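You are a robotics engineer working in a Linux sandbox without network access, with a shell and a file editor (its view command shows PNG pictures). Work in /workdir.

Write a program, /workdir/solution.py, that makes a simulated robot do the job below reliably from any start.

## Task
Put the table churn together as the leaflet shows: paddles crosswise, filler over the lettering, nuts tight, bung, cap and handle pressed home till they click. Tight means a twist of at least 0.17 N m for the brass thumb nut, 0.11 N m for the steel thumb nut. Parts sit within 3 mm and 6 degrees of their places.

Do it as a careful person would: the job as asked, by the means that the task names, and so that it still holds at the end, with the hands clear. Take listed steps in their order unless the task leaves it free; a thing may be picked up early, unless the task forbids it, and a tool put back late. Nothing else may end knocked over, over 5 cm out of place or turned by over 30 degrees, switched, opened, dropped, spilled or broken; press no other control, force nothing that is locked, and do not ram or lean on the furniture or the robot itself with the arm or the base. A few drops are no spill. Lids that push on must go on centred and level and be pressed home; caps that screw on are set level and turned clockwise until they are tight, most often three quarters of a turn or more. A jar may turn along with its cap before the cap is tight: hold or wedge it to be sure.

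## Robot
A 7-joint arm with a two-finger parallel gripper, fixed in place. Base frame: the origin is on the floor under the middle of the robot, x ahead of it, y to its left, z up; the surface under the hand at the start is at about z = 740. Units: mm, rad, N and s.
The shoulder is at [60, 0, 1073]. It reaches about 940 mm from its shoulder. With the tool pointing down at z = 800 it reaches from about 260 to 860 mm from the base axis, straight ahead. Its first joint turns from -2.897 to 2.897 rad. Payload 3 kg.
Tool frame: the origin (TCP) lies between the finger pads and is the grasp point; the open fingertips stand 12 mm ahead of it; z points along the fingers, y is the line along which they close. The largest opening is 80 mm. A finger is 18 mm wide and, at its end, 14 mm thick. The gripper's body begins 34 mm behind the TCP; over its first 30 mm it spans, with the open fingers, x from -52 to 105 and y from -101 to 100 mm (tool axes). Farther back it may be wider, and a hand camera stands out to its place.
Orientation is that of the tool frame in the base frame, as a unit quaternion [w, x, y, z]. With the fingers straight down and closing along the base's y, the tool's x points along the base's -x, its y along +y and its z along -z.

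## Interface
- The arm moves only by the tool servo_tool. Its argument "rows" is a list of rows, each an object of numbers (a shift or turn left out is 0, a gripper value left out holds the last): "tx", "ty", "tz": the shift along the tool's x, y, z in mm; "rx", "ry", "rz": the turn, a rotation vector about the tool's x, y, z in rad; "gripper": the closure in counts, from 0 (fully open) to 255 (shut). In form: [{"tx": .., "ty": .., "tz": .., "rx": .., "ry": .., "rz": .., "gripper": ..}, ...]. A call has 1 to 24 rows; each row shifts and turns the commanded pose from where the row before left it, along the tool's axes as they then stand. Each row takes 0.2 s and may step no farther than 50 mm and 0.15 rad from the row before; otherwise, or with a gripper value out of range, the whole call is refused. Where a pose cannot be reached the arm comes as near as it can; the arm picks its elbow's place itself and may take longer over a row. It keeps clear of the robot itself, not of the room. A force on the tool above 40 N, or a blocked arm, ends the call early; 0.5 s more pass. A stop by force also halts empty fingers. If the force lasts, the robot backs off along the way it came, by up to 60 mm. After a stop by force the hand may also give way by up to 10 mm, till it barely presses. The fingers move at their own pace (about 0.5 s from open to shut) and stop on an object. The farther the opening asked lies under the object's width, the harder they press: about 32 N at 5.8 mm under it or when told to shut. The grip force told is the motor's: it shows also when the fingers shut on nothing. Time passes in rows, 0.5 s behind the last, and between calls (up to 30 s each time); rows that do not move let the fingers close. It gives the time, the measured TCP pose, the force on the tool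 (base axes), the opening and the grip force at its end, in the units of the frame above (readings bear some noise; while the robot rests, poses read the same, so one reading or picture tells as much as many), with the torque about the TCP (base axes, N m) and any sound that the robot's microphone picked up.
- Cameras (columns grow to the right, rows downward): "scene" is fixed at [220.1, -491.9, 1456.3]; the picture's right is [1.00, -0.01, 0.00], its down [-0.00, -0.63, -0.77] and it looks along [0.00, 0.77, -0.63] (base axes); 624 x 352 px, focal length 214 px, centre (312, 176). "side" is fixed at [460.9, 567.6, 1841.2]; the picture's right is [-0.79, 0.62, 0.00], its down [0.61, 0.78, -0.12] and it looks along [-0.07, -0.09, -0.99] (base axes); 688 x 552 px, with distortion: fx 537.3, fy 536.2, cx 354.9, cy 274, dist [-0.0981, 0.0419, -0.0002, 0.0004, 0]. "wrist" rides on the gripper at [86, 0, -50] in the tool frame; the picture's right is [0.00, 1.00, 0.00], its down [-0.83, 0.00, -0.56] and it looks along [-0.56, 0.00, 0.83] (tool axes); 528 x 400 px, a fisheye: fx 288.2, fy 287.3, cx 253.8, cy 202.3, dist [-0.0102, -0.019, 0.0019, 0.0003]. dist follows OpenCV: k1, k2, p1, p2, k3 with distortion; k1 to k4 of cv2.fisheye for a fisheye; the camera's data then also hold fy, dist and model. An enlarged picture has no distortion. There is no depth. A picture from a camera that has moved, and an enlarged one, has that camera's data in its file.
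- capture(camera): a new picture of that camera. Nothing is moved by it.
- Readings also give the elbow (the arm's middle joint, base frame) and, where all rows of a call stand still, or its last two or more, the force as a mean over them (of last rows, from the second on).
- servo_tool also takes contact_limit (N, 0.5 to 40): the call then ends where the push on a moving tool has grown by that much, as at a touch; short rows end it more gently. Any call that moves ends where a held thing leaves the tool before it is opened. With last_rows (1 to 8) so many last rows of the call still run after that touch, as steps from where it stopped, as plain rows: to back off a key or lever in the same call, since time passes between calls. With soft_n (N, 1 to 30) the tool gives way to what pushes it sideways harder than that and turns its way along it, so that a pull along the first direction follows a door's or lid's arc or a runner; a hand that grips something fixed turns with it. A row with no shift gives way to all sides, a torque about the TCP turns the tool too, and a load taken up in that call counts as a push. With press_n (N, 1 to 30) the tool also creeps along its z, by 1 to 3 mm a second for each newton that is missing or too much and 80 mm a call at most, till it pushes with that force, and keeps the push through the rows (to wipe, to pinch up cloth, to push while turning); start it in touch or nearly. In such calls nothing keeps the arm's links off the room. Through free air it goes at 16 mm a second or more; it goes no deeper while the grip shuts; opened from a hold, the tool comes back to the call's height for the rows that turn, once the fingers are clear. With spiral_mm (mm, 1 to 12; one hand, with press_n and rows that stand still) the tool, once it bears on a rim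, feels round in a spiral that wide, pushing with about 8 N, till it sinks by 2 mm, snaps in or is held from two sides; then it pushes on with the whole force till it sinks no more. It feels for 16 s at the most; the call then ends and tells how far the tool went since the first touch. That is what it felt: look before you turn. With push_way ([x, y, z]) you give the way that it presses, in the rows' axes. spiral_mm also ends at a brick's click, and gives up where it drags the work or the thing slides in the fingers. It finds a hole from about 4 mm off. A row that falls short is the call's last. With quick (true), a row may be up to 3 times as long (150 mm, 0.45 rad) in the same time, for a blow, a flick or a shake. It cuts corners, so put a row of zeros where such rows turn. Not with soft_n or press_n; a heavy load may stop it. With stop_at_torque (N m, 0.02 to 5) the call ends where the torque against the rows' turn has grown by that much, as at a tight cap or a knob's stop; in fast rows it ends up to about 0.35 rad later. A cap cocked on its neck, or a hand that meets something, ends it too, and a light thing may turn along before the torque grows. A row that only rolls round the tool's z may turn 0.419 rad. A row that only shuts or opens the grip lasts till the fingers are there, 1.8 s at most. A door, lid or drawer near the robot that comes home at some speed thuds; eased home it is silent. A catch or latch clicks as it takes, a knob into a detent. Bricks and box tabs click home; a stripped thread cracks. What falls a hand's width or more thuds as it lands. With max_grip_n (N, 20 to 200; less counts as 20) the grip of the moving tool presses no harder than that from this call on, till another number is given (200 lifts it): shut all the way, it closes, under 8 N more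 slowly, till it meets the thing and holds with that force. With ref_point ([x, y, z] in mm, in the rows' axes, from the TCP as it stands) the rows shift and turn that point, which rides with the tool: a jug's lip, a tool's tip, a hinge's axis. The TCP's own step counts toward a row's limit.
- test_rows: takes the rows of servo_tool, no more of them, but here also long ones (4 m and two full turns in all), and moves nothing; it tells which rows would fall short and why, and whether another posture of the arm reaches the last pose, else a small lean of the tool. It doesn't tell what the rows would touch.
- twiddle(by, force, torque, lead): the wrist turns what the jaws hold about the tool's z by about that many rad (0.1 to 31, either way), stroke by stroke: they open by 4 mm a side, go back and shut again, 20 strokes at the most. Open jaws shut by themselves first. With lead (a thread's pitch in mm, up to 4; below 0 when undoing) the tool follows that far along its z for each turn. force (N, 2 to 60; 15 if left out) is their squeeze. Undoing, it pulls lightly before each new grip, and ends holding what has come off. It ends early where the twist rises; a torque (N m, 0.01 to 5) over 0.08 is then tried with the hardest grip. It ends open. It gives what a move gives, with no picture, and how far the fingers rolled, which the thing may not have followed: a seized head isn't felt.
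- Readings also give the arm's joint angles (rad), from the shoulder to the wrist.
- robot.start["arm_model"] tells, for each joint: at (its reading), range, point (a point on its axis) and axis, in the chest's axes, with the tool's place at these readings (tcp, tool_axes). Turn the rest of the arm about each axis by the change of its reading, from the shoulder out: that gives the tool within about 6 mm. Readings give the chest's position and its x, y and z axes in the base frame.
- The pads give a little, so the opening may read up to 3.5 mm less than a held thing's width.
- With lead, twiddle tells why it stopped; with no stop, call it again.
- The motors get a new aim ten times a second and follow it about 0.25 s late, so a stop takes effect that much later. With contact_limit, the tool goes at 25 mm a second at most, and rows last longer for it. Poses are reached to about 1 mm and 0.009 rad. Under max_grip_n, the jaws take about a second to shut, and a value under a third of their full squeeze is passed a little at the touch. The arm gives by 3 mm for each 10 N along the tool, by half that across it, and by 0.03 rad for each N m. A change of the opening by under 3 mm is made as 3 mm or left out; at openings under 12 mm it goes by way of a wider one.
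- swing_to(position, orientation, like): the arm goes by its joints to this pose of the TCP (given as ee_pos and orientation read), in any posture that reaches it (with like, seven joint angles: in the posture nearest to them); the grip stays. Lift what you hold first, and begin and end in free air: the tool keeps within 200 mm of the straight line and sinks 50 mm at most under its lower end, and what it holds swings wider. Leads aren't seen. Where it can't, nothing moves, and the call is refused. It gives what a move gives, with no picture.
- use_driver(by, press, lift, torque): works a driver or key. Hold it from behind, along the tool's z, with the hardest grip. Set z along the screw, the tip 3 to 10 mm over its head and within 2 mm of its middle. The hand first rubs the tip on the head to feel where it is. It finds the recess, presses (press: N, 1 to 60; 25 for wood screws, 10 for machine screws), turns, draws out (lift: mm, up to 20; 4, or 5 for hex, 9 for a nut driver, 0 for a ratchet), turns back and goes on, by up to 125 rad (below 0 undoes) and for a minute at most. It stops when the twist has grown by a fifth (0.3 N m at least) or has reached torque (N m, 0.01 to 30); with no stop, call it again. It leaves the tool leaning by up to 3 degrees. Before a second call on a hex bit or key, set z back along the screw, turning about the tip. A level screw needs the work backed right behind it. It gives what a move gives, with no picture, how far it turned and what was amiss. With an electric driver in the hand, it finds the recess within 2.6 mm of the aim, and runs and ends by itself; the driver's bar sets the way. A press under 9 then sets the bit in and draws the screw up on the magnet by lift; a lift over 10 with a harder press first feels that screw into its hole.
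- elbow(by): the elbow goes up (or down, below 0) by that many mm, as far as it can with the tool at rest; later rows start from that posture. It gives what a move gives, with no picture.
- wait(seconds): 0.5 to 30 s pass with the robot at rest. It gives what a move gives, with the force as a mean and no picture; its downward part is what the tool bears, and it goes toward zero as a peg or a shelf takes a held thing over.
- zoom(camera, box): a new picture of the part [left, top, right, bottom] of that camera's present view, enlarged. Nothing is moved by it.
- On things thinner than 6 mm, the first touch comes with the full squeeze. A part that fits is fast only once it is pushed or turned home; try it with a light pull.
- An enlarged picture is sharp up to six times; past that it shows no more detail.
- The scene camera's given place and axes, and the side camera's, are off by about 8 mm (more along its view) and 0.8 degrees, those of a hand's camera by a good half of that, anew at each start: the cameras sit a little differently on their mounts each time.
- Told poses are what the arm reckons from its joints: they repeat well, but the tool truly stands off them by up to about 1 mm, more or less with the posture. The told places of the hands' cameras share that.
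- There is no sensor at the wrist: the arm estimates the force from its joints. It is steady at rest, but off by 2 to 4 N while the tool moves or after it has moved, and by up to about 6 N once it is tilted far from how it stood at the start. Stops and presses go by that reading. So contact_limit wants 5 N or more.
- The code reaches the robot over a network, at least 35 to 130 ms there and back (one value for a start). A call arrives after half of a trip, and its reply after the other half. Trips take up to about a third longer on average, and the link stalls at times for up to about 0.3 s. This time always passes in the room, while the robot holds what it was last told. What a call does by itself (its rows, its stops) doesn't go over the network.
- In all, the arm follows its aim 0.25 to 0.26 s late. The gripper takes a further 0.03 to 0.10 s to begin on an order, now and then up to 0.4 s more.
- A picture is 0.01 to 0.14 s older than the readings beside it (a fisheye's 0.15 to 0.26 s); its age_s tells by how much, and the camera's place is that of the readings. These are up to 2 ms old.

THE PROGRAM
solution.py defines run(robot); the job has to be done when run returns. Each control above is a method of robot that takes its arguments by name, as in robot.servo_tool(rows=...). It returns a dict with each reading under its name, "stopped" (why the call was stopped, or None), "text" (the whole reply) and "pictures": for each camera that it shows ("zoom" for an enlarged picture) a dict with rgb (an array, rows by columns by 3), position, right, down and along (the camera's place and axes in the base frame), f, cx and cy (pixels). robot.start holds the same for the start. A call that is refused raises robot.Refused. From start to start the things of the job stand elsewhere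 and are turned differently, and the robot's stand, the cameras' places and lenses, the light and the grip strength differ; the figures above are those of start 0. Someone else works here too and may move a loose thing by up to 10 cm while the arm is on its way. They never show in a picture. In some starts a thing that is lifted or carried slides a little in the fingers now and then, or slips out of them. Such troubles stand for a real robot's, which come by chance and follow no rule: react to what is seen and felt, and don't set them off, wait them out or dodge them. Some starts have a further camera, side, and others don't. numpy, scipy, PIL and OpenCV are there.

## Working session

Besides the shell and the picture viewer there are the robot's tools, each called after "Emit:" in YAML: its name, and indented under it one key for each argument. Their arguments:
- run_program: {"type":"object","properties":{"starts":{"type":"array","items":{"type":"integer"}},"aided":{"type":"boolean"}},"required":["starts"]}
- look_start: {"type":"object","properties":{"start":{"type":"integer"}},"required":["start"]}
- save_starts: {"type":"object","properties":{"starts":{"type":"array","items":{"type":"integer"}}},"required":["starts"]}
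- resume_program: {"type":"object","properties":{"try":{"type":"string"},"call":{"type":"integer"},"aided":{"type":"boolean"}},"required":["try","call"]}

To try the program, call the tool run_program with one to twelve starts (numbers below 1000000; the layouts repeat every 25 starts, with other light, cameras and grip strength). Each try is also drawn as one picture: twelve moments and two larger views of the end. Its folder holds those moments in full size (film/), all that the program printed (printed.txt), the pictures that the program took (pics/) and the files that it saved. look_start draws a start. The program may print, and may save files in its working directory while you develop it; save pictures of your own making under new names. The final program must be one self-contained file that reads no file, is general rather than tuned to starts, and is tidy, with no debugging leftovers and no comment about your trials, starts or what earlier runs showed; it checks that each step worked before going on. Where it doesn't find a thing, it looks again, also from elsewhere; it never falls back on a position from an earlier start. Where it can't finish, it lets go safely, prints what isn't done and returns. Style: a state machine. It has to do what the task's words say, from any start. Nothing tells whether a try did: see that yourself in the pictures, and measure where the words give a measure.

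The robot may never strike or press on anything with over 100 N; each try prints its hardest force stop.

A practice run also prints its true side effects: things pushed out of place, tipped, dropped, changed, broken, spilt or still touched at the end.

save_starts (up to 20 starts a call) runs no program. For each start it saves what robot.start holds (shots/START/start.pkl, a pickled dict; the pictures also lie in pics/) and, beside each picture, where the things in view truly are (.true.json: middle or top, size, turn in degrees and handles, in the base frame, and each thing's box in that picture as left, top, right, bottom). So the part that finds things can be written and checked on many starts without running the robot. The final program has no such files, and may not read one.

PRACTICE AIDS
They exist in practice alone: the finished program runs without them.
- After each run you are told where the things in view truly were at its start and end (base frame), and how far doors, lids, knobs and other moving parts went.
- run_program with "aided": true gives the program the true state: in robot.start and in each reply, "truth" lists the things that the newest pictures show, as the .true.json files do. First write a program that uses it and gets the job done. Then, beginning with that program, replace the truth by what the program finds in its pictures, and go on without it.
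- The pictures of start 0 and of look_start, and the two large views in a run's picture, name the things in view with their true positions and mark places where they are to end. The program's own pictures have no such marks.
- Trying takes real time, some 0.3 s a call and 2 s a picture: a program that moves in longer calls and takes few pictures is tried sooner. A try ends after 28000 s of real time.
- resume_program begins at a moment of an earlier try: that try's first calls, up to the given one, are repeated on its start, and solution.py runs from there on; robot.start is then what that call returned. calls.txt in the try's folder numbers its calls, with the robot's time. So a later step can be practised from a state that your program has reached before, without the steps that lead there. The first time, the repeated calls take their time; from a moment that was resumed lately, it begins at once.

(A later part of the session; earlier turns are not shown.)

```bash
cd /workdir/src; cat p3_arm.py p4_parts.py
```

```text
# ---------------------------------------------------------------- the arm

SHOULDER = np.array([60.0, 0.0, 1073.0])
UPPER_ARM, FOREARM, FULL_STRETCH, EASY_STRETCH = 326.6, 392.8, 712.0, 700.0
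TWIST_RANGE = (-2.0, 3.57)
DOWN = turn(Y, np.pi)
OPEN, TIPS = 80.0, 12.0
UPPER_HAND = (Block((20, 94), (-18, 18), (-90, -45)), Block((94, 107), (-18, 18), (-90, -60)),
              Block((-52, -20), (-50, 50), (-100, -45)), Block((-62, 62), (-104, 104), (-150, -100)))


def bearing(point):
    return np.arctan2(point[1] - SHOULDER[1], point[0] - SHOULDER[0])


def distance_out(point):
    return np.hypot(point[0] - SHOULDER[0], point[1] - SHOULDER[1])


def place_at(angle, distance, z=TABLE):
    return SHOULDER * (1, 1, 0) + distance * heading(angle) + z * Z


def pointing_down(place, yaw, lean=0.0):
    """A tool pose; at yaw = bearing the camera is on the robot's side, and a lean lowers it."""
    return standing(place, yaw) @ turn(Y, -lean) @ DOWN


def arm_points(tool):
    """Flange, wrist and elbow with the elbow up, and the bend between forearm and tool."""
    along = tool[:3, 2]
    flange = tool[:3, 3] - 207 * along
    out = heading(bearing(flange))
    wrist = flange - 88 * unit(np.cross(along, np.cross(Z, out)))
    span = np.linalg.norm(wrist - SHOULDER)
    slope = np.arcsin((wrist[2] - SHOULDER[2]) / span)
    slope -= np.arccos(min(1, (span ** 2 + FOREARM ** 2 - UPPER_ARM ** 2) / (2 * span * FOREARM)))
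    elbow = wrist - FOREARM * (np.cos(slope) * out + np.sin(slope) * Z)
    return flange, wrist, elbow, slope - 0.21 - np.arctan2(along[2], along @ out)


def stretch(tool):
    return np.linalg.norm(arm_points(tool)[1] - SHOULDER)


def to_polar(tool):
    """Bearing, distance, height, twist about the vertical and the two tilts of a tool pose."""
    place = tool[:3, 3]
    axes = (turn(Z, -bearing(place)) @ tool @ DOWN)[:3, :3]
    tilt = unit(np.cross(Z, axes[:, 2])) * tilt_of(axes)
    twist = wrapped(yaw_of(rotation(-tilt) @ axes) - np.mean(TWIST_RANGE)) + np.mean(TWIST_RANGE)
    return np.array([bearing(place), distance_out(place), place[2], twist, *tilt[:2]])


def from_polar(polar):
    angle, distance, z, twist, *tilt = polar
    return standing(place_at(angle, distance, z), angle) @ pose(axes=rotation([*tilt, 0])) @ turn(Z, twist) @ DOWN


def in_reach(tool, limit=FULL_STRETCH):
    return (270 < stretch(tool) <= limit and arm_points(tool)[3] > -0.42
            and TWIST_RANGE[0] < to_polar(tool)[3] < TWIST_RANGE[1])


def drawn_in(tool, limit):
    """The pose moved toward the shoulder's axis as far as the arm is too short for it."""
    for _ in range(3):
        tool = shifted(tool, -max(stretch(tool) - limit, 0) * heading(bearing(tool[:3, 3])))
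    return tool


def arc(start, goal, limit):
    """The way round the shoulder from start to goal."""
    a, b = to_polar(start), to_polar(goal)
    b[0] = a[0] + wrapped(b[0] - a[0])
    return lambda share: drawn_in(from_polar(a + share * (b - a)), limit)


def straight(start, goal):
    swing = rotation_vector(start[:3, :3].T @ goal[:3, :3])
    return lambda share: pose(start[:3, 3] + share * (goal[:3, 3] - start[:3, 3]), start[:3, :3] @ rotation(share * swing))


def gap(a, b):
    """Distance and angle between two poses."""
    return np.linalg.norm(a[:3, 3] - b[:3, 3]), np.linalg.norm(rotation_vector(a[:3, :3].T @ b[:3, :3]))


def rows_through(poses):
    steps = [inverse(a) @ b for a, b in zip(poses, poses[1:])]
    return [dict(zip(('tx', 'ty', 'tz', 'rx', 'ry', 'rz'), map(float, (*s[:3, 3], *rotation_vector(s[:3, :3])))))
            for s in steps]


def grip_row(opening):
    return {'gripper': round(255 * (1 - min(opening, OPEN) / OPEN))}


@lru_cache(maxsize=None)
def hand_boxes(opening):
    return np.array([(b.x, b.y, b.z) for b in (*hand_shape(opening).solids, *UPPER_HAND)], float)


def height_over_table(tool, opening):
    return tool[2, 3] + (hand_boxes(round(opening)) * tool[2, :3, None]).min(2).sum(1).min() - TABLE


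def clearance(tool, opening, cloud, load=None):
    """The least distance of hand, wrist and load from the obstacle points and the table."""
    boxes, least = hand_boxes(round(opening)), height_over_table(tool, opening) + 1
    if load is not None:
        boxes = np.concatenate([boxes, [np.c_[load.min(0), load.max(0)]]])
        least = min(least, apply(tool, load)[:, 2].min() - TABLE)
    cloud = cloud[np.linalg.norm(cloud - tool[:3, 3], axis=1) < 420]
    local = apply(inverse(tool), cloud)
    local = local[((local > boxes[..., 0].min(0) - 30) & (local < boxes[..., 1].max(0) + 30)).all(1), None]
    outside = np.maximum(np.maximum(boxes[..., 0] - local, local - boxes[..., 1]), 0)
    least = min(least, np.sqrt((outside ** 2).sum(2).min(initial=30 ** 2)))
    joints = [tool[:3, 3] - 150 * tool[:3, 2], *arm_points(tool)[:3]]
    for a, b, radius in zip(joints, joints[1:], (55, 65, 75)):
        share = np.clip((cloud - a) @ (b - a) / ((b - a) @ (b - a)), 0, 1)[:, None]
        least = min(least, np.linalg.norm(cloud - a - share * (b - a), axis=1).min(initial=1e3) - radius)
    return least


class Arm:
    """Moves the robot and takes its pictures."""

    def __init__(self, robot):
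        self.robot, self.clicks = robot, 0
        self.lens = robot.start['pictures']['wrist']
        self._note(robot.start)
        self.told_mount = inverse(self.tool) @ self._camera(self.lens)
        if 'arm_model' in robot.start:
            axes = squared_up(np.array(robot.start['arm_model']['tool_axes']) @ robot.start['chest axes']).T
            self.told_mount = inverse(pose(self.tool[:3, 3], axes)) @ self._camera(self.lens)
        self.mount = self.told_mount.copy()

    @staticmethod
    def _camera(picture):
        return pose(picture['position'], squared_up([picture['right'], picture['down'], picture['along']]).T)

    def _note(self, reply):
        w, x, y, z = reply['orientation']
        self.reply, self.tool = reply, pose(reply['ee_pos'], Rotation.from_quat([x, y, z, w]).as_matrix())
        self.opening = reply['grip_width']
        self.clicks += 'snap' in str(reply.get('heard')) or 'click' in str(reply.get('heard'))

    def call(self, control, **arguments):
        try:
            self._note(getattr(self.robot, control)(**arguments))
        except self.robot.Refused as refusal:
            raise Trouble(f'{control} was refused: {refusal}') from refusal
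        return self.reply

    def grip(self, opening):
        self.call('servo_tool', rows=[grip_row(opening), {}])

    def spin(self, start, angle, opening):
        """One stroke on a free-running nut: back to the start, shut, turn clockwise and open."""
        count, back = int(np.ceil(angle / 0.4)), yaw_of(inverse(self.tool) @ start)
        rows = [{'rz': float(back / count)}] * count + rows_through([self.tool @ turn(Z, back), start])
        rows += [{}, grip_row(0)] + [{'rz': float(angle / count)}] * count + [{}, {}, grip_row(opening)]
        if stopped := self.call('servo_tool', rows=rows)['stopped']:
            raise Trouble(f'the nut was not turned: {stopped}')

    def follow(self, path, speed=42.0, rest=1):
        """Runs along a path in free air, easing in and out; speed is in mm a row."""
        shares = np.linspace(0, 1, 17)
        poses = [path(share) for share in shares]
        costs = np.cumsum([0] + [max(np.divide(gap(a, b), (speed, 0.13))) + 1e-6 for a, b in zip(poses, poses[1:])])
        calls = int(np.ceil(costs[-1] / 17))
        paces = np.r_[0, 0.25, 0.6, np.ones(max(0, int(np.ceil(costs[-1] / calls - 1.7)))), 0.6, 0.25]
        for index in range(calls):
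            marks = np.interp((index + paces.cumsum() / paces.sum()) / calls * costs[-1], costs, shares)
            stopped = self.call('servo_tool', rows=rows_through([path(mark) for mark in marks]) + [{}] * rest)['stopped']
            if stopped:
                raise Trouble(f'a move was stopped: {stopped}')

    def move(self, goal, speed=20.0, rest=3):
        self.follow(straight(self.tool, goal), speed, rest)

    def lift_elbow(self):
        if abs(self.reply['joint angles'][2]) > 0.6:
            self.call('elbow', by=60.0)

    def swing(self, goal):
        """Goes by the joints, high over the table, into the plain posture with the elbow up, if there is a way."""
        angle, _, _, twist, *_ = to_polar(goal)
        x, y, z, w = Rotation.from_matrix(goal[:3, :3]).as_quat().tolist()
        with suppress(Trouble):
            self.call('swing_to', position=goal[:3, 3].tolist(), orientation=[w, x, y, z],
                      like=[float(angle), 0.3, 0.0, 1.9, 0.0, 1.0, float(-twist)])

    def travel(self, goal, cloud, load=None):
        """Goes up, across and down, no higher than the obstacles ask."""
        limit = max(EASY_STRETCH, min(stretch(self.tool), 718), stretch(goal))
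        for height in max(self.tool[2, 3], goal[2, 3]) + np.arange(0, 320, 20):
            a, b = (shifted(end, (height - end[2, 3]) * Z) for end in (self.tool, goal))
            across = arc(a, b, limit)
            count = int(max(np.divide(gap(a, b), (14, 0.12)))) + 2
            if all(clearance(across(share), self.opening, cloud, load) > 12 for share in np.linspace(0, 1, count)):
                break
        for end in (across(0), across(1)):
            if max(np.divide(gap(self.tool, end), (2, 0.02))) > 1 and gap(end, goal)[0] > 8:
                self.follow(arc(self.tool, end, limit))
                self.lift_elbow()
        self.follow(arc(self.tool, goal, limit + 1), rest=3)
        self.lift_elbow()
        if max(np.divide(gap(self.tool, goal), (5, 0.04))) > 1:
            raise Trouble('the arm fell short of its goal')

    def feel(self, goal, limit=7.0, step=1.0):
        """Creeps toward the goal and tells whether it touched something on the way."""
        count = max(1, int(np.ceil(max(np.divide(gap(self.tool, goal), (step, 0.02))))))
        path = straight(self.tool, goal)
        rows = rows_through([path(share) for share in np.linspace(0, 1, count + 1)])
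        for first in range(0, count, 24):
            if self.call('servo_tool', rows=rows[first:first + 24], contact_limit=limit)['stopped']:
                return True
        return False

    def viewpoint(self, target, distance, yaw, slant):
        """The tool pose that looks at the target from that far, slanted so much from the vertical."""
        tool = pointing_down(target, yaw, slant - tilt_of(self.mount))
        return shifted(tool, target - apply(tool @ self.mount, distance * Z))

    def look(self, points=None, load=None):
        """An enlarged picture that takes in the points, or the widest one; a load is a shape and its pose in the hand."""
        frame, size, middle = np.array(self.lens['rgb'].shape[1::-1]), 380.0, np.array([self.lens['cx'], self.lens['cy']])
        if points is not None:
            seen = apply(inverse(self.tool @ self.mount), points)
            off_axis = np.arctan2(np.linalg.norm(seen[:, :2], axis=1), seen[:, 2])
            pixels = np.clip(middle + self.lens['f'] * off_axis[:, None] * unit(seen[:, :2]), 0, frame)
            size, middle = np.clip(np.ptp(pixels, axis=0).max(), 88, size), (pixels.min(0) + pixels.max(0)) / 2
        corner = np.clip(middle - size / 2, 0, frame - size)
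        picture = self.robot.zoom(camera='wrist', box=[float(v) for v in (*corner, *(corner + size))])['pictures']['zoom']
        self.tool = pose(self.tool[:3, 3], (self._camera(picture) @ inverse(self.told_mount))[:3, :3])
        return View(picture, self.tool, self.opening, self.mount, load)


# ---------------------------------------------------------------- the parts and the leaflet's steps

@dataclass
class Pinch:
    """Where a leaning hand may take a part; with no axis to close along, the part is round there."""
    point: tuple
    width: float
    axis: np.ndarray = None
    play: float = 0.0       # how far off that axis the fingers may close on an upright part


@dataclass(eq=False)
class Kind:
    """A sort of part and how it is gripped, in its own axes."""
    name: str
    shape: Shape
    tint: tuple             # of its main body, against the table's colour
    area: float             # that it covers on the table
    symmetry: int = 0       # how often it matches itself in a turn; 0 if it is round
    width: float = 0.0      # between the fingers, for a grip from straight above
    grip: tuple = (0, 0)    # (x, z) of the tool's point in that grip
    grip_turns: int = 24    # how many ways round the fingers may take it so
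    pinches: tuple = ()
    falls: tuple = ()       # (pitch, roll) of the other attitudes in which it comes to rest
    likeness: tuple = ()    # turns after which it looks nearly the same

    def turns(self, count):
        """So many turns to the full circle, as far as they differ for this kind."""
        return around(max(1, count // self.symmetry), 2 * np.pi / self.symmetry) if self.symmetry else np.zeros(1)


def round_kind(name, shape, tint, area, width, grip, waist, falls, symmetry=0, likeness=()):
    return Kind(name, shape, tint, area, symmetry, width, (0, grip), 24, (Pinch((0, 0, waist), width),), falls, likeness)


PALE_WOOD, DARK_WOOD, BRASS, STEEL = (0.16, 0.3, -0.1), (0.46, 0.32, -0.9), (0.25, 0.65, -0.5), (0.03, 0.03, -0.4)
ON_SIDE, ON_HEAD = (QUARTER, 0), (np.pi, 0)
CROCK = Kind('crock', crock_shape(), (0.5, 0.42, -0.9), 14000, 2)
HOLDER = Kind('spindle holder', holder_shape(), (0.3, 0.28, -0.45), 3700, 4)
SPINDLE = Kind('spindle', spindle_shape(), STEEL, 1500, 4, 10, (0, 128), 4,
               (Pinch((0, 0, 120), 10, X), Pinch((0, 0, 120), 10, Y)), ((1.61, 0),))
PADDLE = Kind('paddle', paddle_shape(), PALE_WOOD, 1300, 2, 24, (0, 22), 2,
              (Pinch((0, 0, 16), 24, Y, 0.5), *[Pinch((x, 0, 12), *way) for x in (-36, 36) for way in ((8, Y), (24, Z))]),
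              ((QUARTER, QUARTER), (QUARTER, QUARTER + 0.16), (QUARTER, QUARTER - 0.16), ON_SIDE))
LID = Kind('lid', lid_shape(), PALE_WOOD, 13500, 1, 26, (30, 21.5), 2,
           (Pinch((20, 0, 20), 26, Y), Pinch((-20, 0, 20), 26, Y), Pinch((0, POST_Y, 34), 8)))
WHEEL = Kind('wheel', wheel_shape(), (0.8, 0.15, -1.0), 3600, 1, 20, (0, 22), 2,
             (Pinch((0, 0, 19), 20, Y, 0.5),), (), (-QUARTER, QUARTER, np.pi))
COLLAR = round_kind('collar', collar_shape(), DARK_WOOD, 550, 25.8, 15, 7, (ON_SIDE,))
BRASS_NUT = round_kind('brass nut', nut_shape(11.45, 14), BRASS, 420, 22, 16, 8, (ON_SIDE, ON_HEAD))
STEEL_NUT = round_kind('steel nut', nut_shape(10.45, 12), STEEL, 370, 20.5, 15, 7, (ON_SIDE, ON_HEAD))
BUNG = round_kind('bung', bung_shape(), PALE_WOOD, 680, 29, 24, 16, (ON_SIDE, ON_HEAD))
PINION = round_kind('pinion', pinion_shape(), BRASS, 600, 21, 22, 15, (ON_SIDE, (1.85, 0), ON_HEAD), 4, (-np.pi / 6, np.pi / 6))
CAP = round_kind('cap', cap_shape(), (0.2, 0.1, -1.3), 280, 18, 16, 8, (ON_SIDE, ON_HEAD))
HANDLE = round_kind('handle', handle_shape(), DARK_WOOD, 800, 21, 35, 30, ((1.46, 0),))
STUD = stud_shape()


@dataclass(eq=False)
class Thing:
    kind: Kind
    frame: np.ndarray
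    mounted: bool = False
    slack: float = 0.0      # the turns that a nut can still make freely

    @property
    def place(self):
        return self.frame[:3, 3]

    @property
    def cloud(self):
        return apply(self.frame, self.kind.shape.cloud)


class Finish(Enum):
    REST = auto()       # set down on its seat
    SLIDE = auto()      # let go on the spindle, to slide down to its seat
    PRESS = auto()      # pressed home till it clicks
    RUN_DOWN = auto()   # turned till it nearly bears, so that the lid stays level
    TIGHTEN = auto()    # turned till it is tight, and its fellow after it


@dataclass
class Step:
    """A part goes to its seat on a base; it meets peg or hole at the height entry, both in the base's axes."""
    name: str
    kind: Kind
    base: Kind
    seat: tuple
    entry: float
    finish: Finish = Finish.REST
    proud: float = 0.0      # how far over its seat the fingers leave it
    torque: float = 0.0


FOOT, LID_SEAT = 8.0, 100.0
STEPS = (
    Step('spindle', SPINDLE, CROCK, (0, 0, FOOT), BEARING_TOP),
    Step('first paddle', PADDLE, SPINDLE, (0, 0, FLANGE[1]), SPINDLE_LENGTH, Finish.SLIDE, 79),
    Step('collar', COLLAR, SPINDLE, (0, 0, FLANGE[1] + 24), SPINDLE_LENGTH, Finish.SLIDE, 62),
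    Step('second paddle', PADDLE, SPINDLE, (0, 0, FLANGE[1] + 38), SPINDLE_LENGTH, Finish.SLIDE, 41),
    Step('lid', LID, CROCK, (0, 0, LID_SEAT), FOOT + SPINDLE_LENGTH),
    Step('first brass nut', BRASS_NUT, LID, (STUD_X, 0, LUG_TOP), STUD_TOP - LID_SEAT, Finish.RUN_DOWN, 6.4),
    Step('second brass nut', BRASS_NUT, LID, (-STUD_X, 0, LUG_TOP), STUD_TOP - LID_SEAT, Finish.TIGHTEN, 6.4, 0.17),
    Step('bung', BUNG, LID, (0, FILLER_Y, 0), DISC_TOP, Finish.PRESS, 3),
    Step('pinion', PINION, SPINDLE, (0, 0, LID_SEAT + BAR_TOP - FOOT), SPINDLE_LENGTH),
    Step('cap', CAP, SPINDLE, (0, 0, 140), SPINDLE_LENGTH, Finish.PRESS, 3),
    Step('wheel', WHEEL, LID, (0, POST_Y, POST_BOSS), POST_TOP),
    Step('steel nut', STEEL_NUT, LID, (0, POST_Y, POST_BOSS + WHEEL_HUB), POST_TOP, Finish.TIGHTEN, 6, 0.11),
    Step('handle', HANDLE, WHEEL, (CRANK_X, 0, CRANK_BOSS), CRANK_TOP, Finish.PRESS, 3),
)
```

```bash
cd /workdir/src; cat p5_table.py; sed -n 1,250p p6_job.py
```

```text
# ---------------------------------------------------------------- what lies on the table

def tints(colours, white):
    """Red over green, green over blue and lightness, as logarithms against the table's colour."""
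    red, green, blue = np.moveaxis(np.log((colours + 8) / (white + 8)), -1, 0)
    return np.stack([red - green, green - blue, green], -1)


def table_white(views):
    pixels = np.vstack([cv2.blur(view.image, (5, 5))[:320:6, ::6].reshape(-1, 3) for view in views])
    return np.median(pixels[pixels[:, 2] > np.percentile(pixels[:, 2], 65)], 0)


def disc(radius):
    return cv2.getStructuringElement(cv2.MORPH_ELLIPSE, (2 * radius + 1,) * 2)


def bare_table(view, white):
    """The mask of the pixels that show the bare table."""
    tint = tints(cv2.GaussianBlur(view.image, (0, 0), 1.0), white)
    slope = np.hypot(*np.gradient(tint[..., 2]))
    marked = (np.hypot(tint[..., 0], tint[..., 1]) > 0.15) | (tint[..., 2] < -0.9) | (slope > 0.035)
    height, width = marked.shape
    coarse = np.stack(np.meshgrid(np.arange(2, width, 4), np.arange(2, height, 4)), -1)
    open_view = view.shows(view.on_level(coarse, TABLE).reshape(-1, 3), margin=0).reshape(coarse.shape[:2])
    open_view = cv2.resize(cv2.erode(np.uint8(open_view), disc(3)), (width, height), interpolation=cv2.INTER_NEAREST)
    plain = open_view & (1 - cv2.morphologyEx(np.uint8(marked), cv2.MORPH_CLOSE, disc(3)))
    _, labels, stats, _ = cv2.connectedComponentsWithStats(plain, connectivity=4)
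    return np.uint8(plain & (stats[labels, cv2.CC_STAT_AREA] > 7000))


class TableMap:
    """A grid over the table: what no view showed bare is covered, till a known thing explains it."""
    CELL, HALF = 2.0, 1100.0

    def __init__(self, views, white):
        bare = np.zeros((int(2 * self.HALF / self.CELL),) * 2, np.uint8)
        for view in views:
            corners = np.float32([(0, 0), (1, 0), (1, 1), (0, 1)]) * np.float32(view.image.shape[1::-1])
            warp = cv2.getPerspectiveTransform(corners, np.float32(self.cells(view.on_level(corners, TABLE + 9))))
            bare |= cv2.warpPerspective(bare_table(view, white), warp, bare.shape, flags=cv2.INTER_NEAREST)
        _, labels = cv2.connectedComponents(bare, connectivity=4)
        self.covered = np.uint8(labels != np.bincount(labels[bare > 0], minlength=2).argmax())

    def cells(self, points):
        return (points[..., :2] - SHOULDER[:2] + self.HALF) / self.CELL

    def cover(self, points, grid=None):
        """Whether the table is covered at each of the points."""
        cells = np.clip(np.round(self.cells(points)).astype(int), 0, len(self.covered) - 1)
        return (self.covered if grid is None else grid)[cells[..., 1], cells[..., 0]] > 0

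    def patches(self, at_edges=False):
        """The points of each covered patch in reach that is small enough to be a part; at_edges adds bumps on larger ones."""
        covered = cv2.morphologyEx(self.covered, cv2.MORPH_OPEN, disc(1))
        if at_edges:
            covered = cv2.morphologyEx(covered & ~cv2.morphologyEx(covered, cv2.MORPH_OPEN, disc(38)), cv2.MORPH_OPEN, disc(3))
        _, labels, stats, _ = cv2.connectedComponentsWithStats(covered, connectivity=4)
        areas, patches = stats[:, cv2.CC_STAT_AREA] * self.CELL ** 2, []
        for label in np.flatnonzero((70 < areas) & (areas < 45000)):
            flat = np.argwhere(labels == label)[:, ::-1] * self.CELL - self.HALF + SHOULDER[:2]
            patches.append(np.c_[flat, np.full(len(flat), TABLE)])
        return sorted((p for p in patches if 250 < distance_out(p.mean(0)) < 960), key=lambda p: bearing(p[0]))

    def explain(self, thing):
        hull = cv2.convexHull(np.round(self.cells(thing.cloud)).astype(np.int32))
        cv2.fillConvexPoly(self.covered, hull, 0)
        cv2.polylines(self.covered, [hull], True, 0, 7)

    def scenery(self):
        """Points over whatever else stands on the table, taken to rise steeply from its front edge."""
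        distances = spaced(300, 1080, 7)
        points = np.array([place_at(a, distances[:, None]) for a in spaced(-np.pi, np.pi, 0.018)])
        grid = self.covered
        for operation, radius in ((cv2.MORPH_OPEN, 2), (cv2.MORPH_CLOSE, 12), (cv2.MORPH_OPEN, 6)):
            grid = cv2.morphologyEx(grid, operation, disc(radius))
        covered = self.cover(points, grid)
        depth = distances - np.maximum.accumulate(np.where(covered, -np.inf, distances), axis=1)
        top = points[covered & (depth < 280)] + np.minimum(10 + 1.4 * depth[covered & (depth < 280)], 270)[:, None] * Z
        return np.vstack([top, points[covered & (depth < 10)] + 5 * Z])


def footprint(thing):
    """The table's cells under a thing."""
    cells = np.unique(np.round(thing.cloud[:, :2] / TableMap.CELL), axis=0)
    return np.c_[cells * TableMap.CELL, np.full(len(cells), TABLE)]


def tint_match(view, kind, frame, white):
    """From 0 to 1: how well the colour at that pose suits the kind."""
    points = apply(frame, kind.shape.patch)
    points = points[view.shows(points)]
    if len(points) < 6:
        return 0.0
    tint = tints(np.median(view.colours(view.project(points)[None])[0], 0), white)
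    return np.exp(-0.5 * np.linalg.norm((tint - kind.tint) / (0.25, 0.3, 0.9)) ** 2)


def lettering(view, frame, others):
    """The share of blue on the crock's wall at its -y side, or None if the view doesn't face that."""
    ways = np.array([heading(a - QUARTER) for a in spaced(-0.55, 0.55, 0.015)])
    points = apply(frame, np.vstack([63.2 * ways + z * Z for z in spaced(18, 62, 1)]))
    shown = view.shows(points, [(CROCK.shape, frame), *others])
    if shown.mean() < 0.5 or unit(view.camera[:3, 3] - points.mean(0)) @ frame[:3, 1] > -0.25:
        return None
    colours = view.colours(view.project(points[shown])[None])[0]
    return np.mean(tints(colours, np.median(colours, 0))[:, :2].sum(1) < -0.3)


def on_table(kind, frame):
    """The pose raised or lowered till the part touches the table."""
    return shifted(frame, (TABLE - apply(frame, kind.shape.cloud)[:, 2].min()) * Z)


def resting_poses(kind, place, pitch, roll):
    """The part in that attitude, turned all ways, with its middle over the place."""
    frame = turn(Y, pitch) @ turn(Z, roll)
    frame = on_table(kind, shifted(frame, -apply(frame, kind.shape.middle)))
    count = max(24, round(np.ptp(kind.shape.cloud, axis=0).max() * (0.6 if kind.symmetry < 2 else 1.2)))
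    return [standing(place * (1, 1, 0), a) @ frame for a in (kind.turns(count) if pitch in (0, np.pi) else around(count))]


def freedom(kind, frame):
    """How far a fit may shift and turn a part that rests on the table."""
    if abs(frame[2, 2]) < 0.99:
        return FREE, FREE, 1.0, 0.05, 0.05, 0.3
    return FREE, FREE, 0.5, FIXED, FIXED, 1.0 if kind.symmetry else FIXED


def locate_part(views, kind, starts, reach, spread, others):
    """Like locate, and then tells the part's pose from those that look nearly the same."""
    best = locate(views, kind.shape, starts, reach, spread, others)
    rivals = [fit(views, kind.shape, best[0] @ turn(Z, angle), spread, others) for angle in kind.likeness]
    return max([best, *rivals], key=lambda item: item[1])


def recognise(view, kind, patch, white, others, fallen):
    """The best pose of that kind within the patch, and how well edges and colour bear it out."""
    reach = 7 + np.sqrt(max(len(patch) * TableMap.CELL ** 2 - 1.5 * kind.area, 0.003 * kind.area))
    attitudes = [(0, 0), *kind.falls] if fallen or kind is HANDLE else [(0, 0)]
    starts = [resting_poses(kind, patch.mean(0), *attitude) for attitude in attitudes[kind is SPINDLE:]]
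    frame, agreed = max((locate_part([view], kind, poses, reach, freedom(kind, poses[0]), others) for poses in starts),
                        key=lambda item: item[1], default=(None, 0.0))
    return frame, agreed and agreed * (0.6 + 0.4 * tint_match(view, kind, frame, white))


# ---------------------------------------------------------------- the job

class State(Enum):
    SURVEY = auto()
    STUDY_CROCK = auto()
    NEXT_STEP = auto()
    FIND = auto()
    RESTAGE = auto()
    PICK = auto()
    MOUNT = auto()
    SECURE = auto()
    CHECK = auto()
    RECOVER = auto()
    FINISH = auto()
    END = auto()


PLAY = 9.0      # how much wider than a part the fingers open
HOVER = 45.0


def backed_off(tool, distance):
    return shifted(tool, -distance * tool[:3, 2])


def clear_of_table(tool):
    """The grasp backed off till the hand is clear of the table, or None if that loses the part."""
    back = max(3, (2.6 - height_over_table(tool, OPEN)) / -tool[2, 2])
    return backed_off(tool, back) if back < 11 else None


def righted(kind, frame, closing):
    """The poses nearer to upright that a turn about the fingers' closing axis gives, with their costs."""
    def raised(way, short=0.0):
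        angle = np.arctan2(np.cross(way, Z) @ closing, way[2])
        return pose(axes=rotation((angle - np.sign(angle) * min(short, abs(angle))) * closing)) @ frame

    axis = frame[:3, 2]
    if kind is SPINDLE:
        return []
    if abs(axis @ closing) > 0.7:
        return [(raised(side * frame[:3, 0]), 0) for side in (-1, 1)]
    if axis[2] < -0.6:
        return [(raised(side * np.cross(closing, axis), short), 200 * short) for side in (-1, 1) for short in (0, 0.2)]
    return [(raised(axis, short), 200 * short) for short in (0, 0.15)]


def settled(kind, frame):
    """The pose that a part takes when it is let go on the table."""
    return standing((*frame[:2, 3], TABLE), yaw_of(frame)) if tilt_of(frame) < 0.5 else on_table(kind, frame)


def box_round(point, half):
    return point + half * np.array([(a, b, c) for a in (-1, 1) for b in (-1, 1) for c in (-1, 1)])


def outline(shape, frame, margin):
    points = apply(frame, shape.cloud)
    return np.vstack([points + sign * margin * way for way in (X, Y) for sign in (-1, 1)])


@dataclass
class Grasp:
    tool: np.ndarray
    width: float
    cost: float


class Job:
    def __init__(self, robot):
        self.arm = Arm(robot)
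        self.things = []
        self.scenery = np.zeros((0, 3))
        self.table = self.white = self.pads = None
        self.index = 0          # of the step in hand
        self.part = None        # the thing that this step mounts
        self.held = None        # its pose in the tool frame while it is gripped
        self.grasp = None
        self.attempts = self.moves = self.surveys = 0
        self.calibrated = False

    def run(self, state=State.SURVEY):
        while state is not State.END:
            try:
                state = getattr(self, state.name.lower())()
            except Trouble as trouble:
                print(f'{self.step.name}: {trouble}')
                state = State.RECOVER

    # ------------------------------------------------------------ what is known

    @property
    def step(self):
        return STEPS[min(self.index, len(STEPS) - 1)]

    def on_churn(self, kind):
        return next((t for t in self.things if t.mounted and t.kind is kind), None)

    def resting(self, *without):
        return [t for t in self.things if t not in without and (self.held is None or t is not self.part)]

    def cloud(self, *without):
        return np.vstack([self.scenery, *[t.cloud for t in self.resting(*without)]])

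    def in_the_way(self, thing):
        """The other things near enough to hide some of this one."""
        return [(t.kind.shape, t.frame) for t in self.resting(thing) if np.linalg.norm(t.place - thing.place) < 250]

    # ------------------------------------------------------------ choosing poses

    def load(self):
        return None if self.held is None else apply(self.held, self.part.kind.shape.cloud)

    def go(self, goal):
        self.arm.travel(goal, self.cloud(), self.load())

    @staticmethod
    def awkwardness(tool):
        return 4 * abs(to_polar(tool)[3] - 0.4) + 0.4 * max(0, stretch(tool) - 670) + 30 * tilt_of(tool @ DOWN) ** 2

    def ranked(self, tools, width, cloud, rise=HOVER, least=2.5):
        """The grasps that the hand can reach and leave backward without touching anything, best first."""
        grasps = []
        cloud = cloud[np.linalg.norm(cloud - tools[0][:3, 3], axis=1) < 480] if tools else cloud
        for tool in tools:
            if in_reach(tool) and in_reach(backed_off(tool, rise)):
                room = min(clearance(backed_off(tool, back), width + PLAY, cloud) for back in spaced(0, rise, 25))
                if room >= least:
                    grasps.append(Grasp(tool, width, self.awkwardness(tool) + 3 * max(0, 12 - room)))
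        return sorted(grasps, key=lambda grasp: grasp.cost)

    def seats(self):
        """The poses in which the step's part may sit on the churn."""
        step = self.step
        base = self.on_churn(step.base).frame
        seat = standing(apply(base, step.seat), yaw_of(base))
        if step.kind is PADDLE:
            first = self.on_churn(PADDLE)
            along = yaw_of(first.frame) + QUARTER if first else yaw_of(self.on_churn(CROCK).frame)
            seat = spun(seat, QUARTER * round((along - yaw_of(base)) / QUARTER))
        if step.kind is WHEEL:
            return [spun(seat, side * a - QUARTER) for side in (-1, 1) for a in (0.45, 0.6)]
        return [spun(seat, a) for a in around(step.kind.symmetry or 24)]

    def mounting_poses(self, held, least=0.5):
        step = self.step
        tools = [shifted(seat, step.proud * Z) @ inverse(held) for seat in self.seats()]
        around_it = [t for t in self.things if t.kind is SPINDLE and step.base is SPINDLE]
        return self.ranked(tools, step.kind.width, self.cloud(self.part, *around_it), step.entry - step.seat[2] - step.proud + 10, least)

    def direct_grasp(self, frame):
        """The best grasp of the part in that pose that also serves to mount it, if there is one."""
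        kind, grasps = self.part.kind, []
        if tilt_of(frame) < 0.15:
            tools = [frame @ turn(Z, a) @ pose((-kind.grip[0], 0, kind.grip[1])) @ DOWN for a in around(kind.grip_turns)]
            grasps = self.ranked(tools, kind.width, self.cloud(self.part))
        elif kind is SPINDLE:
            grasps = [grasp for grasp in self.leaning_grasps(frame) if grasp.tool[:3, 2] @ frame[:3, 2] < -0.6]
        return next((grasp for grasp in grasps if self.mounting_poses(inverse(grasp.tool) @ frame, 1.5)), None)

    def leaning_grasps(self, frame):
        """The free grasps of the part in that pose, with the fingers closing level."""
        grasps, body = [], apply(frame, self.part.kind.shape.cloud)
        for pinch in self.part.kind.pinches:
            centre = apply(frame, pinch.point)
            across = np.cross(Z, frame[:3, 2]) if pinch.axis is None else frame[:3, :3] @ pinch.axis
            if abs(across[2]) > 0.72:
                continue
            play = spaced(-pinch.play, pinch.play, 0.25) if tilt_of(frame) < 0.15 else [0]
            yaws = [np.arctan2(across[1], across[0]) + side * QUARTER + a for side in (-1, 1) for a in play]
            yaws = around(24) if np.linalg.norm(across) < 0.2 else yaws
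            tools = [clear_of_table(pointing_down(centre, yaw, lean)) for yaw in yaws for lean in spaced(-0.9, 0.9, 0.1)]
            cloud = np.vstack([self.cloud(self.part), body[np.linalg.norm(body - centre, axis=1) > 25]])
            grasps += self.ranked([tool for tool in tools if tool is not None], pinch.width, cloud, 25)
        return sorted(grasps, key=lambda grasp: grasp.cost)

    def free_spots(self):
        """Places in easy reach where the part may be set down, the roomiest first."""
        shape = self.part.kind.shape
        reach = np.linalg.norm(shape.cloud - shape.middle, axis=1).max() + 12
        cloud, ring = self.cloud(self.part)[:, :2], np.array([heading(a) for a in around(16)])
        spots = [place_at(a, r) for a in spaced(-1.3, 2.1, 0.08) for r in spaced(440, 720, 40)]
        spots = [spot for spot in spots if not self.table.cover(spot + (reach + 50) * ring).any()]
        rooms = np.array([np.linalg.norm(cloud - spot[:2], axis=1).min() - reach for spot in spots])
        costs = [abs(distance_out(spot) - 590) + 0.3 * np.linalg.norm(spot - self.part.place) for spot in spots]
        return [spots[i] for i in np.argsort(costs - 4 * np.minimum(rooms, 80)) if rooms[i] > 0]

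    def landings(self, attitude, held, width, spots):
        """Poses on the table in which the hand can leave a part that it holds in that attitude."""
        kind, cloud = self.part.kind, self.cloud(self.part)
        centred = on_table(kind, shifted(attitude, -apply(attitude, kind.shape.middle)))
        for spot in spots:
            tools = [standing((*spot[:2], 3), a) @ centred @ inverse(held) for a in around(12)]
            for end in self.ranked(tools, width, cloud, 25)[:4]:
                yield shifted(end.tool @ held, -3 * Z)

    def set_downs(self, frame, spots, right_it):
        """Grasps of the part in that pose, each with a pose on the table to which it brings the part."""
        kind, options = self.part.kind, []
        for grasp in self.leaning_grasps(frame):
            for tipped, cost in righted(kind, frame, grasp.tool[:3, 1]) if right_it else [(frame, 0)]:
                tool = on_table(kind, tipped) @ inverse(frame) @ grasp.tool
                if height_over_table(tool, OPEN) > -1 and tilt_of(tool @ DOWN) < 1.0:
                    options.append((cost + grasp.cost + 30 * tilt_of(tool @ DOWN) ** 2, grasp, tipped))
        for _, grasp, tipped in sorted(options, key=lambda option: option[0])[:4]:
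            for end in self.landings(tipped, inverse(grasp.tool) @ frame, grasp.width, spots):
                yield grasp, end

    def plan_restaging(self):
        """A grasp and a new pose on the table: nearer to upright, or else one from which that can be had."""
        kind, frame, spots = self.part.kind, self.part.frame, self.free_spots()[:10]
        for grasp, end in self.set_downs(frame, spots, True):
            if tilt_of(end) > 0.5 or self.direct_grasp(settled(kind, end)):
                return grasp, end
        for grasp, end in islice(self.set_downs(frame, spots, False), 16):
            if self.direct_grasp(end) or tilt_of(end) > 0.5 and next(self.set_downs(end, spots[:3], True), None):
                return grasp, end
        raise Trouble('there is no way to take the part')

    def look_at(self, points, distance, yaw, slant, others=()):
        """A picture of the points from the free place nearest to that yaw and slant."""
        arm, cloud, centre = self.arm, self.cloud(), (points.min(0) + points.max(0)) / 2
        wishes = sorted(((abs(wrapped(a)) + 2 * abs(s - slant), yaw + a, s) for a in around(24) for s in (0.1, 0.35, 0.6, 0.9)))
        for _, *angles in wishes:
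            tool = arm.viewpoint(centre, distance, *angles)
            eye = (tool @ arm.mount)[:3, 3]
            if (in_reach(tool, EASY_STRETCH) and clearance(tool, arm.opening, cloud, self.load()) > 20 and not any(
                    shape.hides(apply(inverse(frame), centre[None]), apply(inverse(frame), eye), 8)[0] for shape, frame in others)):
                self.go(tool)
                return arm.look(points, None if self.held is None else (self.part.kind.shape, self.held))
        raise Trouble('there is no place to look from')

    # ------------------------------------------------------------ taking stock

    def sweep(self, shift):
        """Wide pictures from straight above: a near ring all round, then a far ring over the table."""
        arm, views = self.arm, []

        def stand(distance, angle):
            return arm.viewpoint(place_at(angle, distance), 400, angle + QUARTER, 0.05)

        def ring(distance, angles):
            for angle in sorted(angles, reverse=bool(bearing(arm.tool[:3, 3]) > np.mean(angles))):
                self.go(stand(distance, angle))
                views.append(arm.look())

        arm.grip(OPEN)
        first = stand(570, bearing(arm.tool[:3, 3]))
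        arm.move(drawn_in(shifted(arm.tool, max(0, first[2, 3] - arm.tool[2, 3]) * Z), FULL_STRETCH), speed=42, rest=1)
        arm.swing(first)
```

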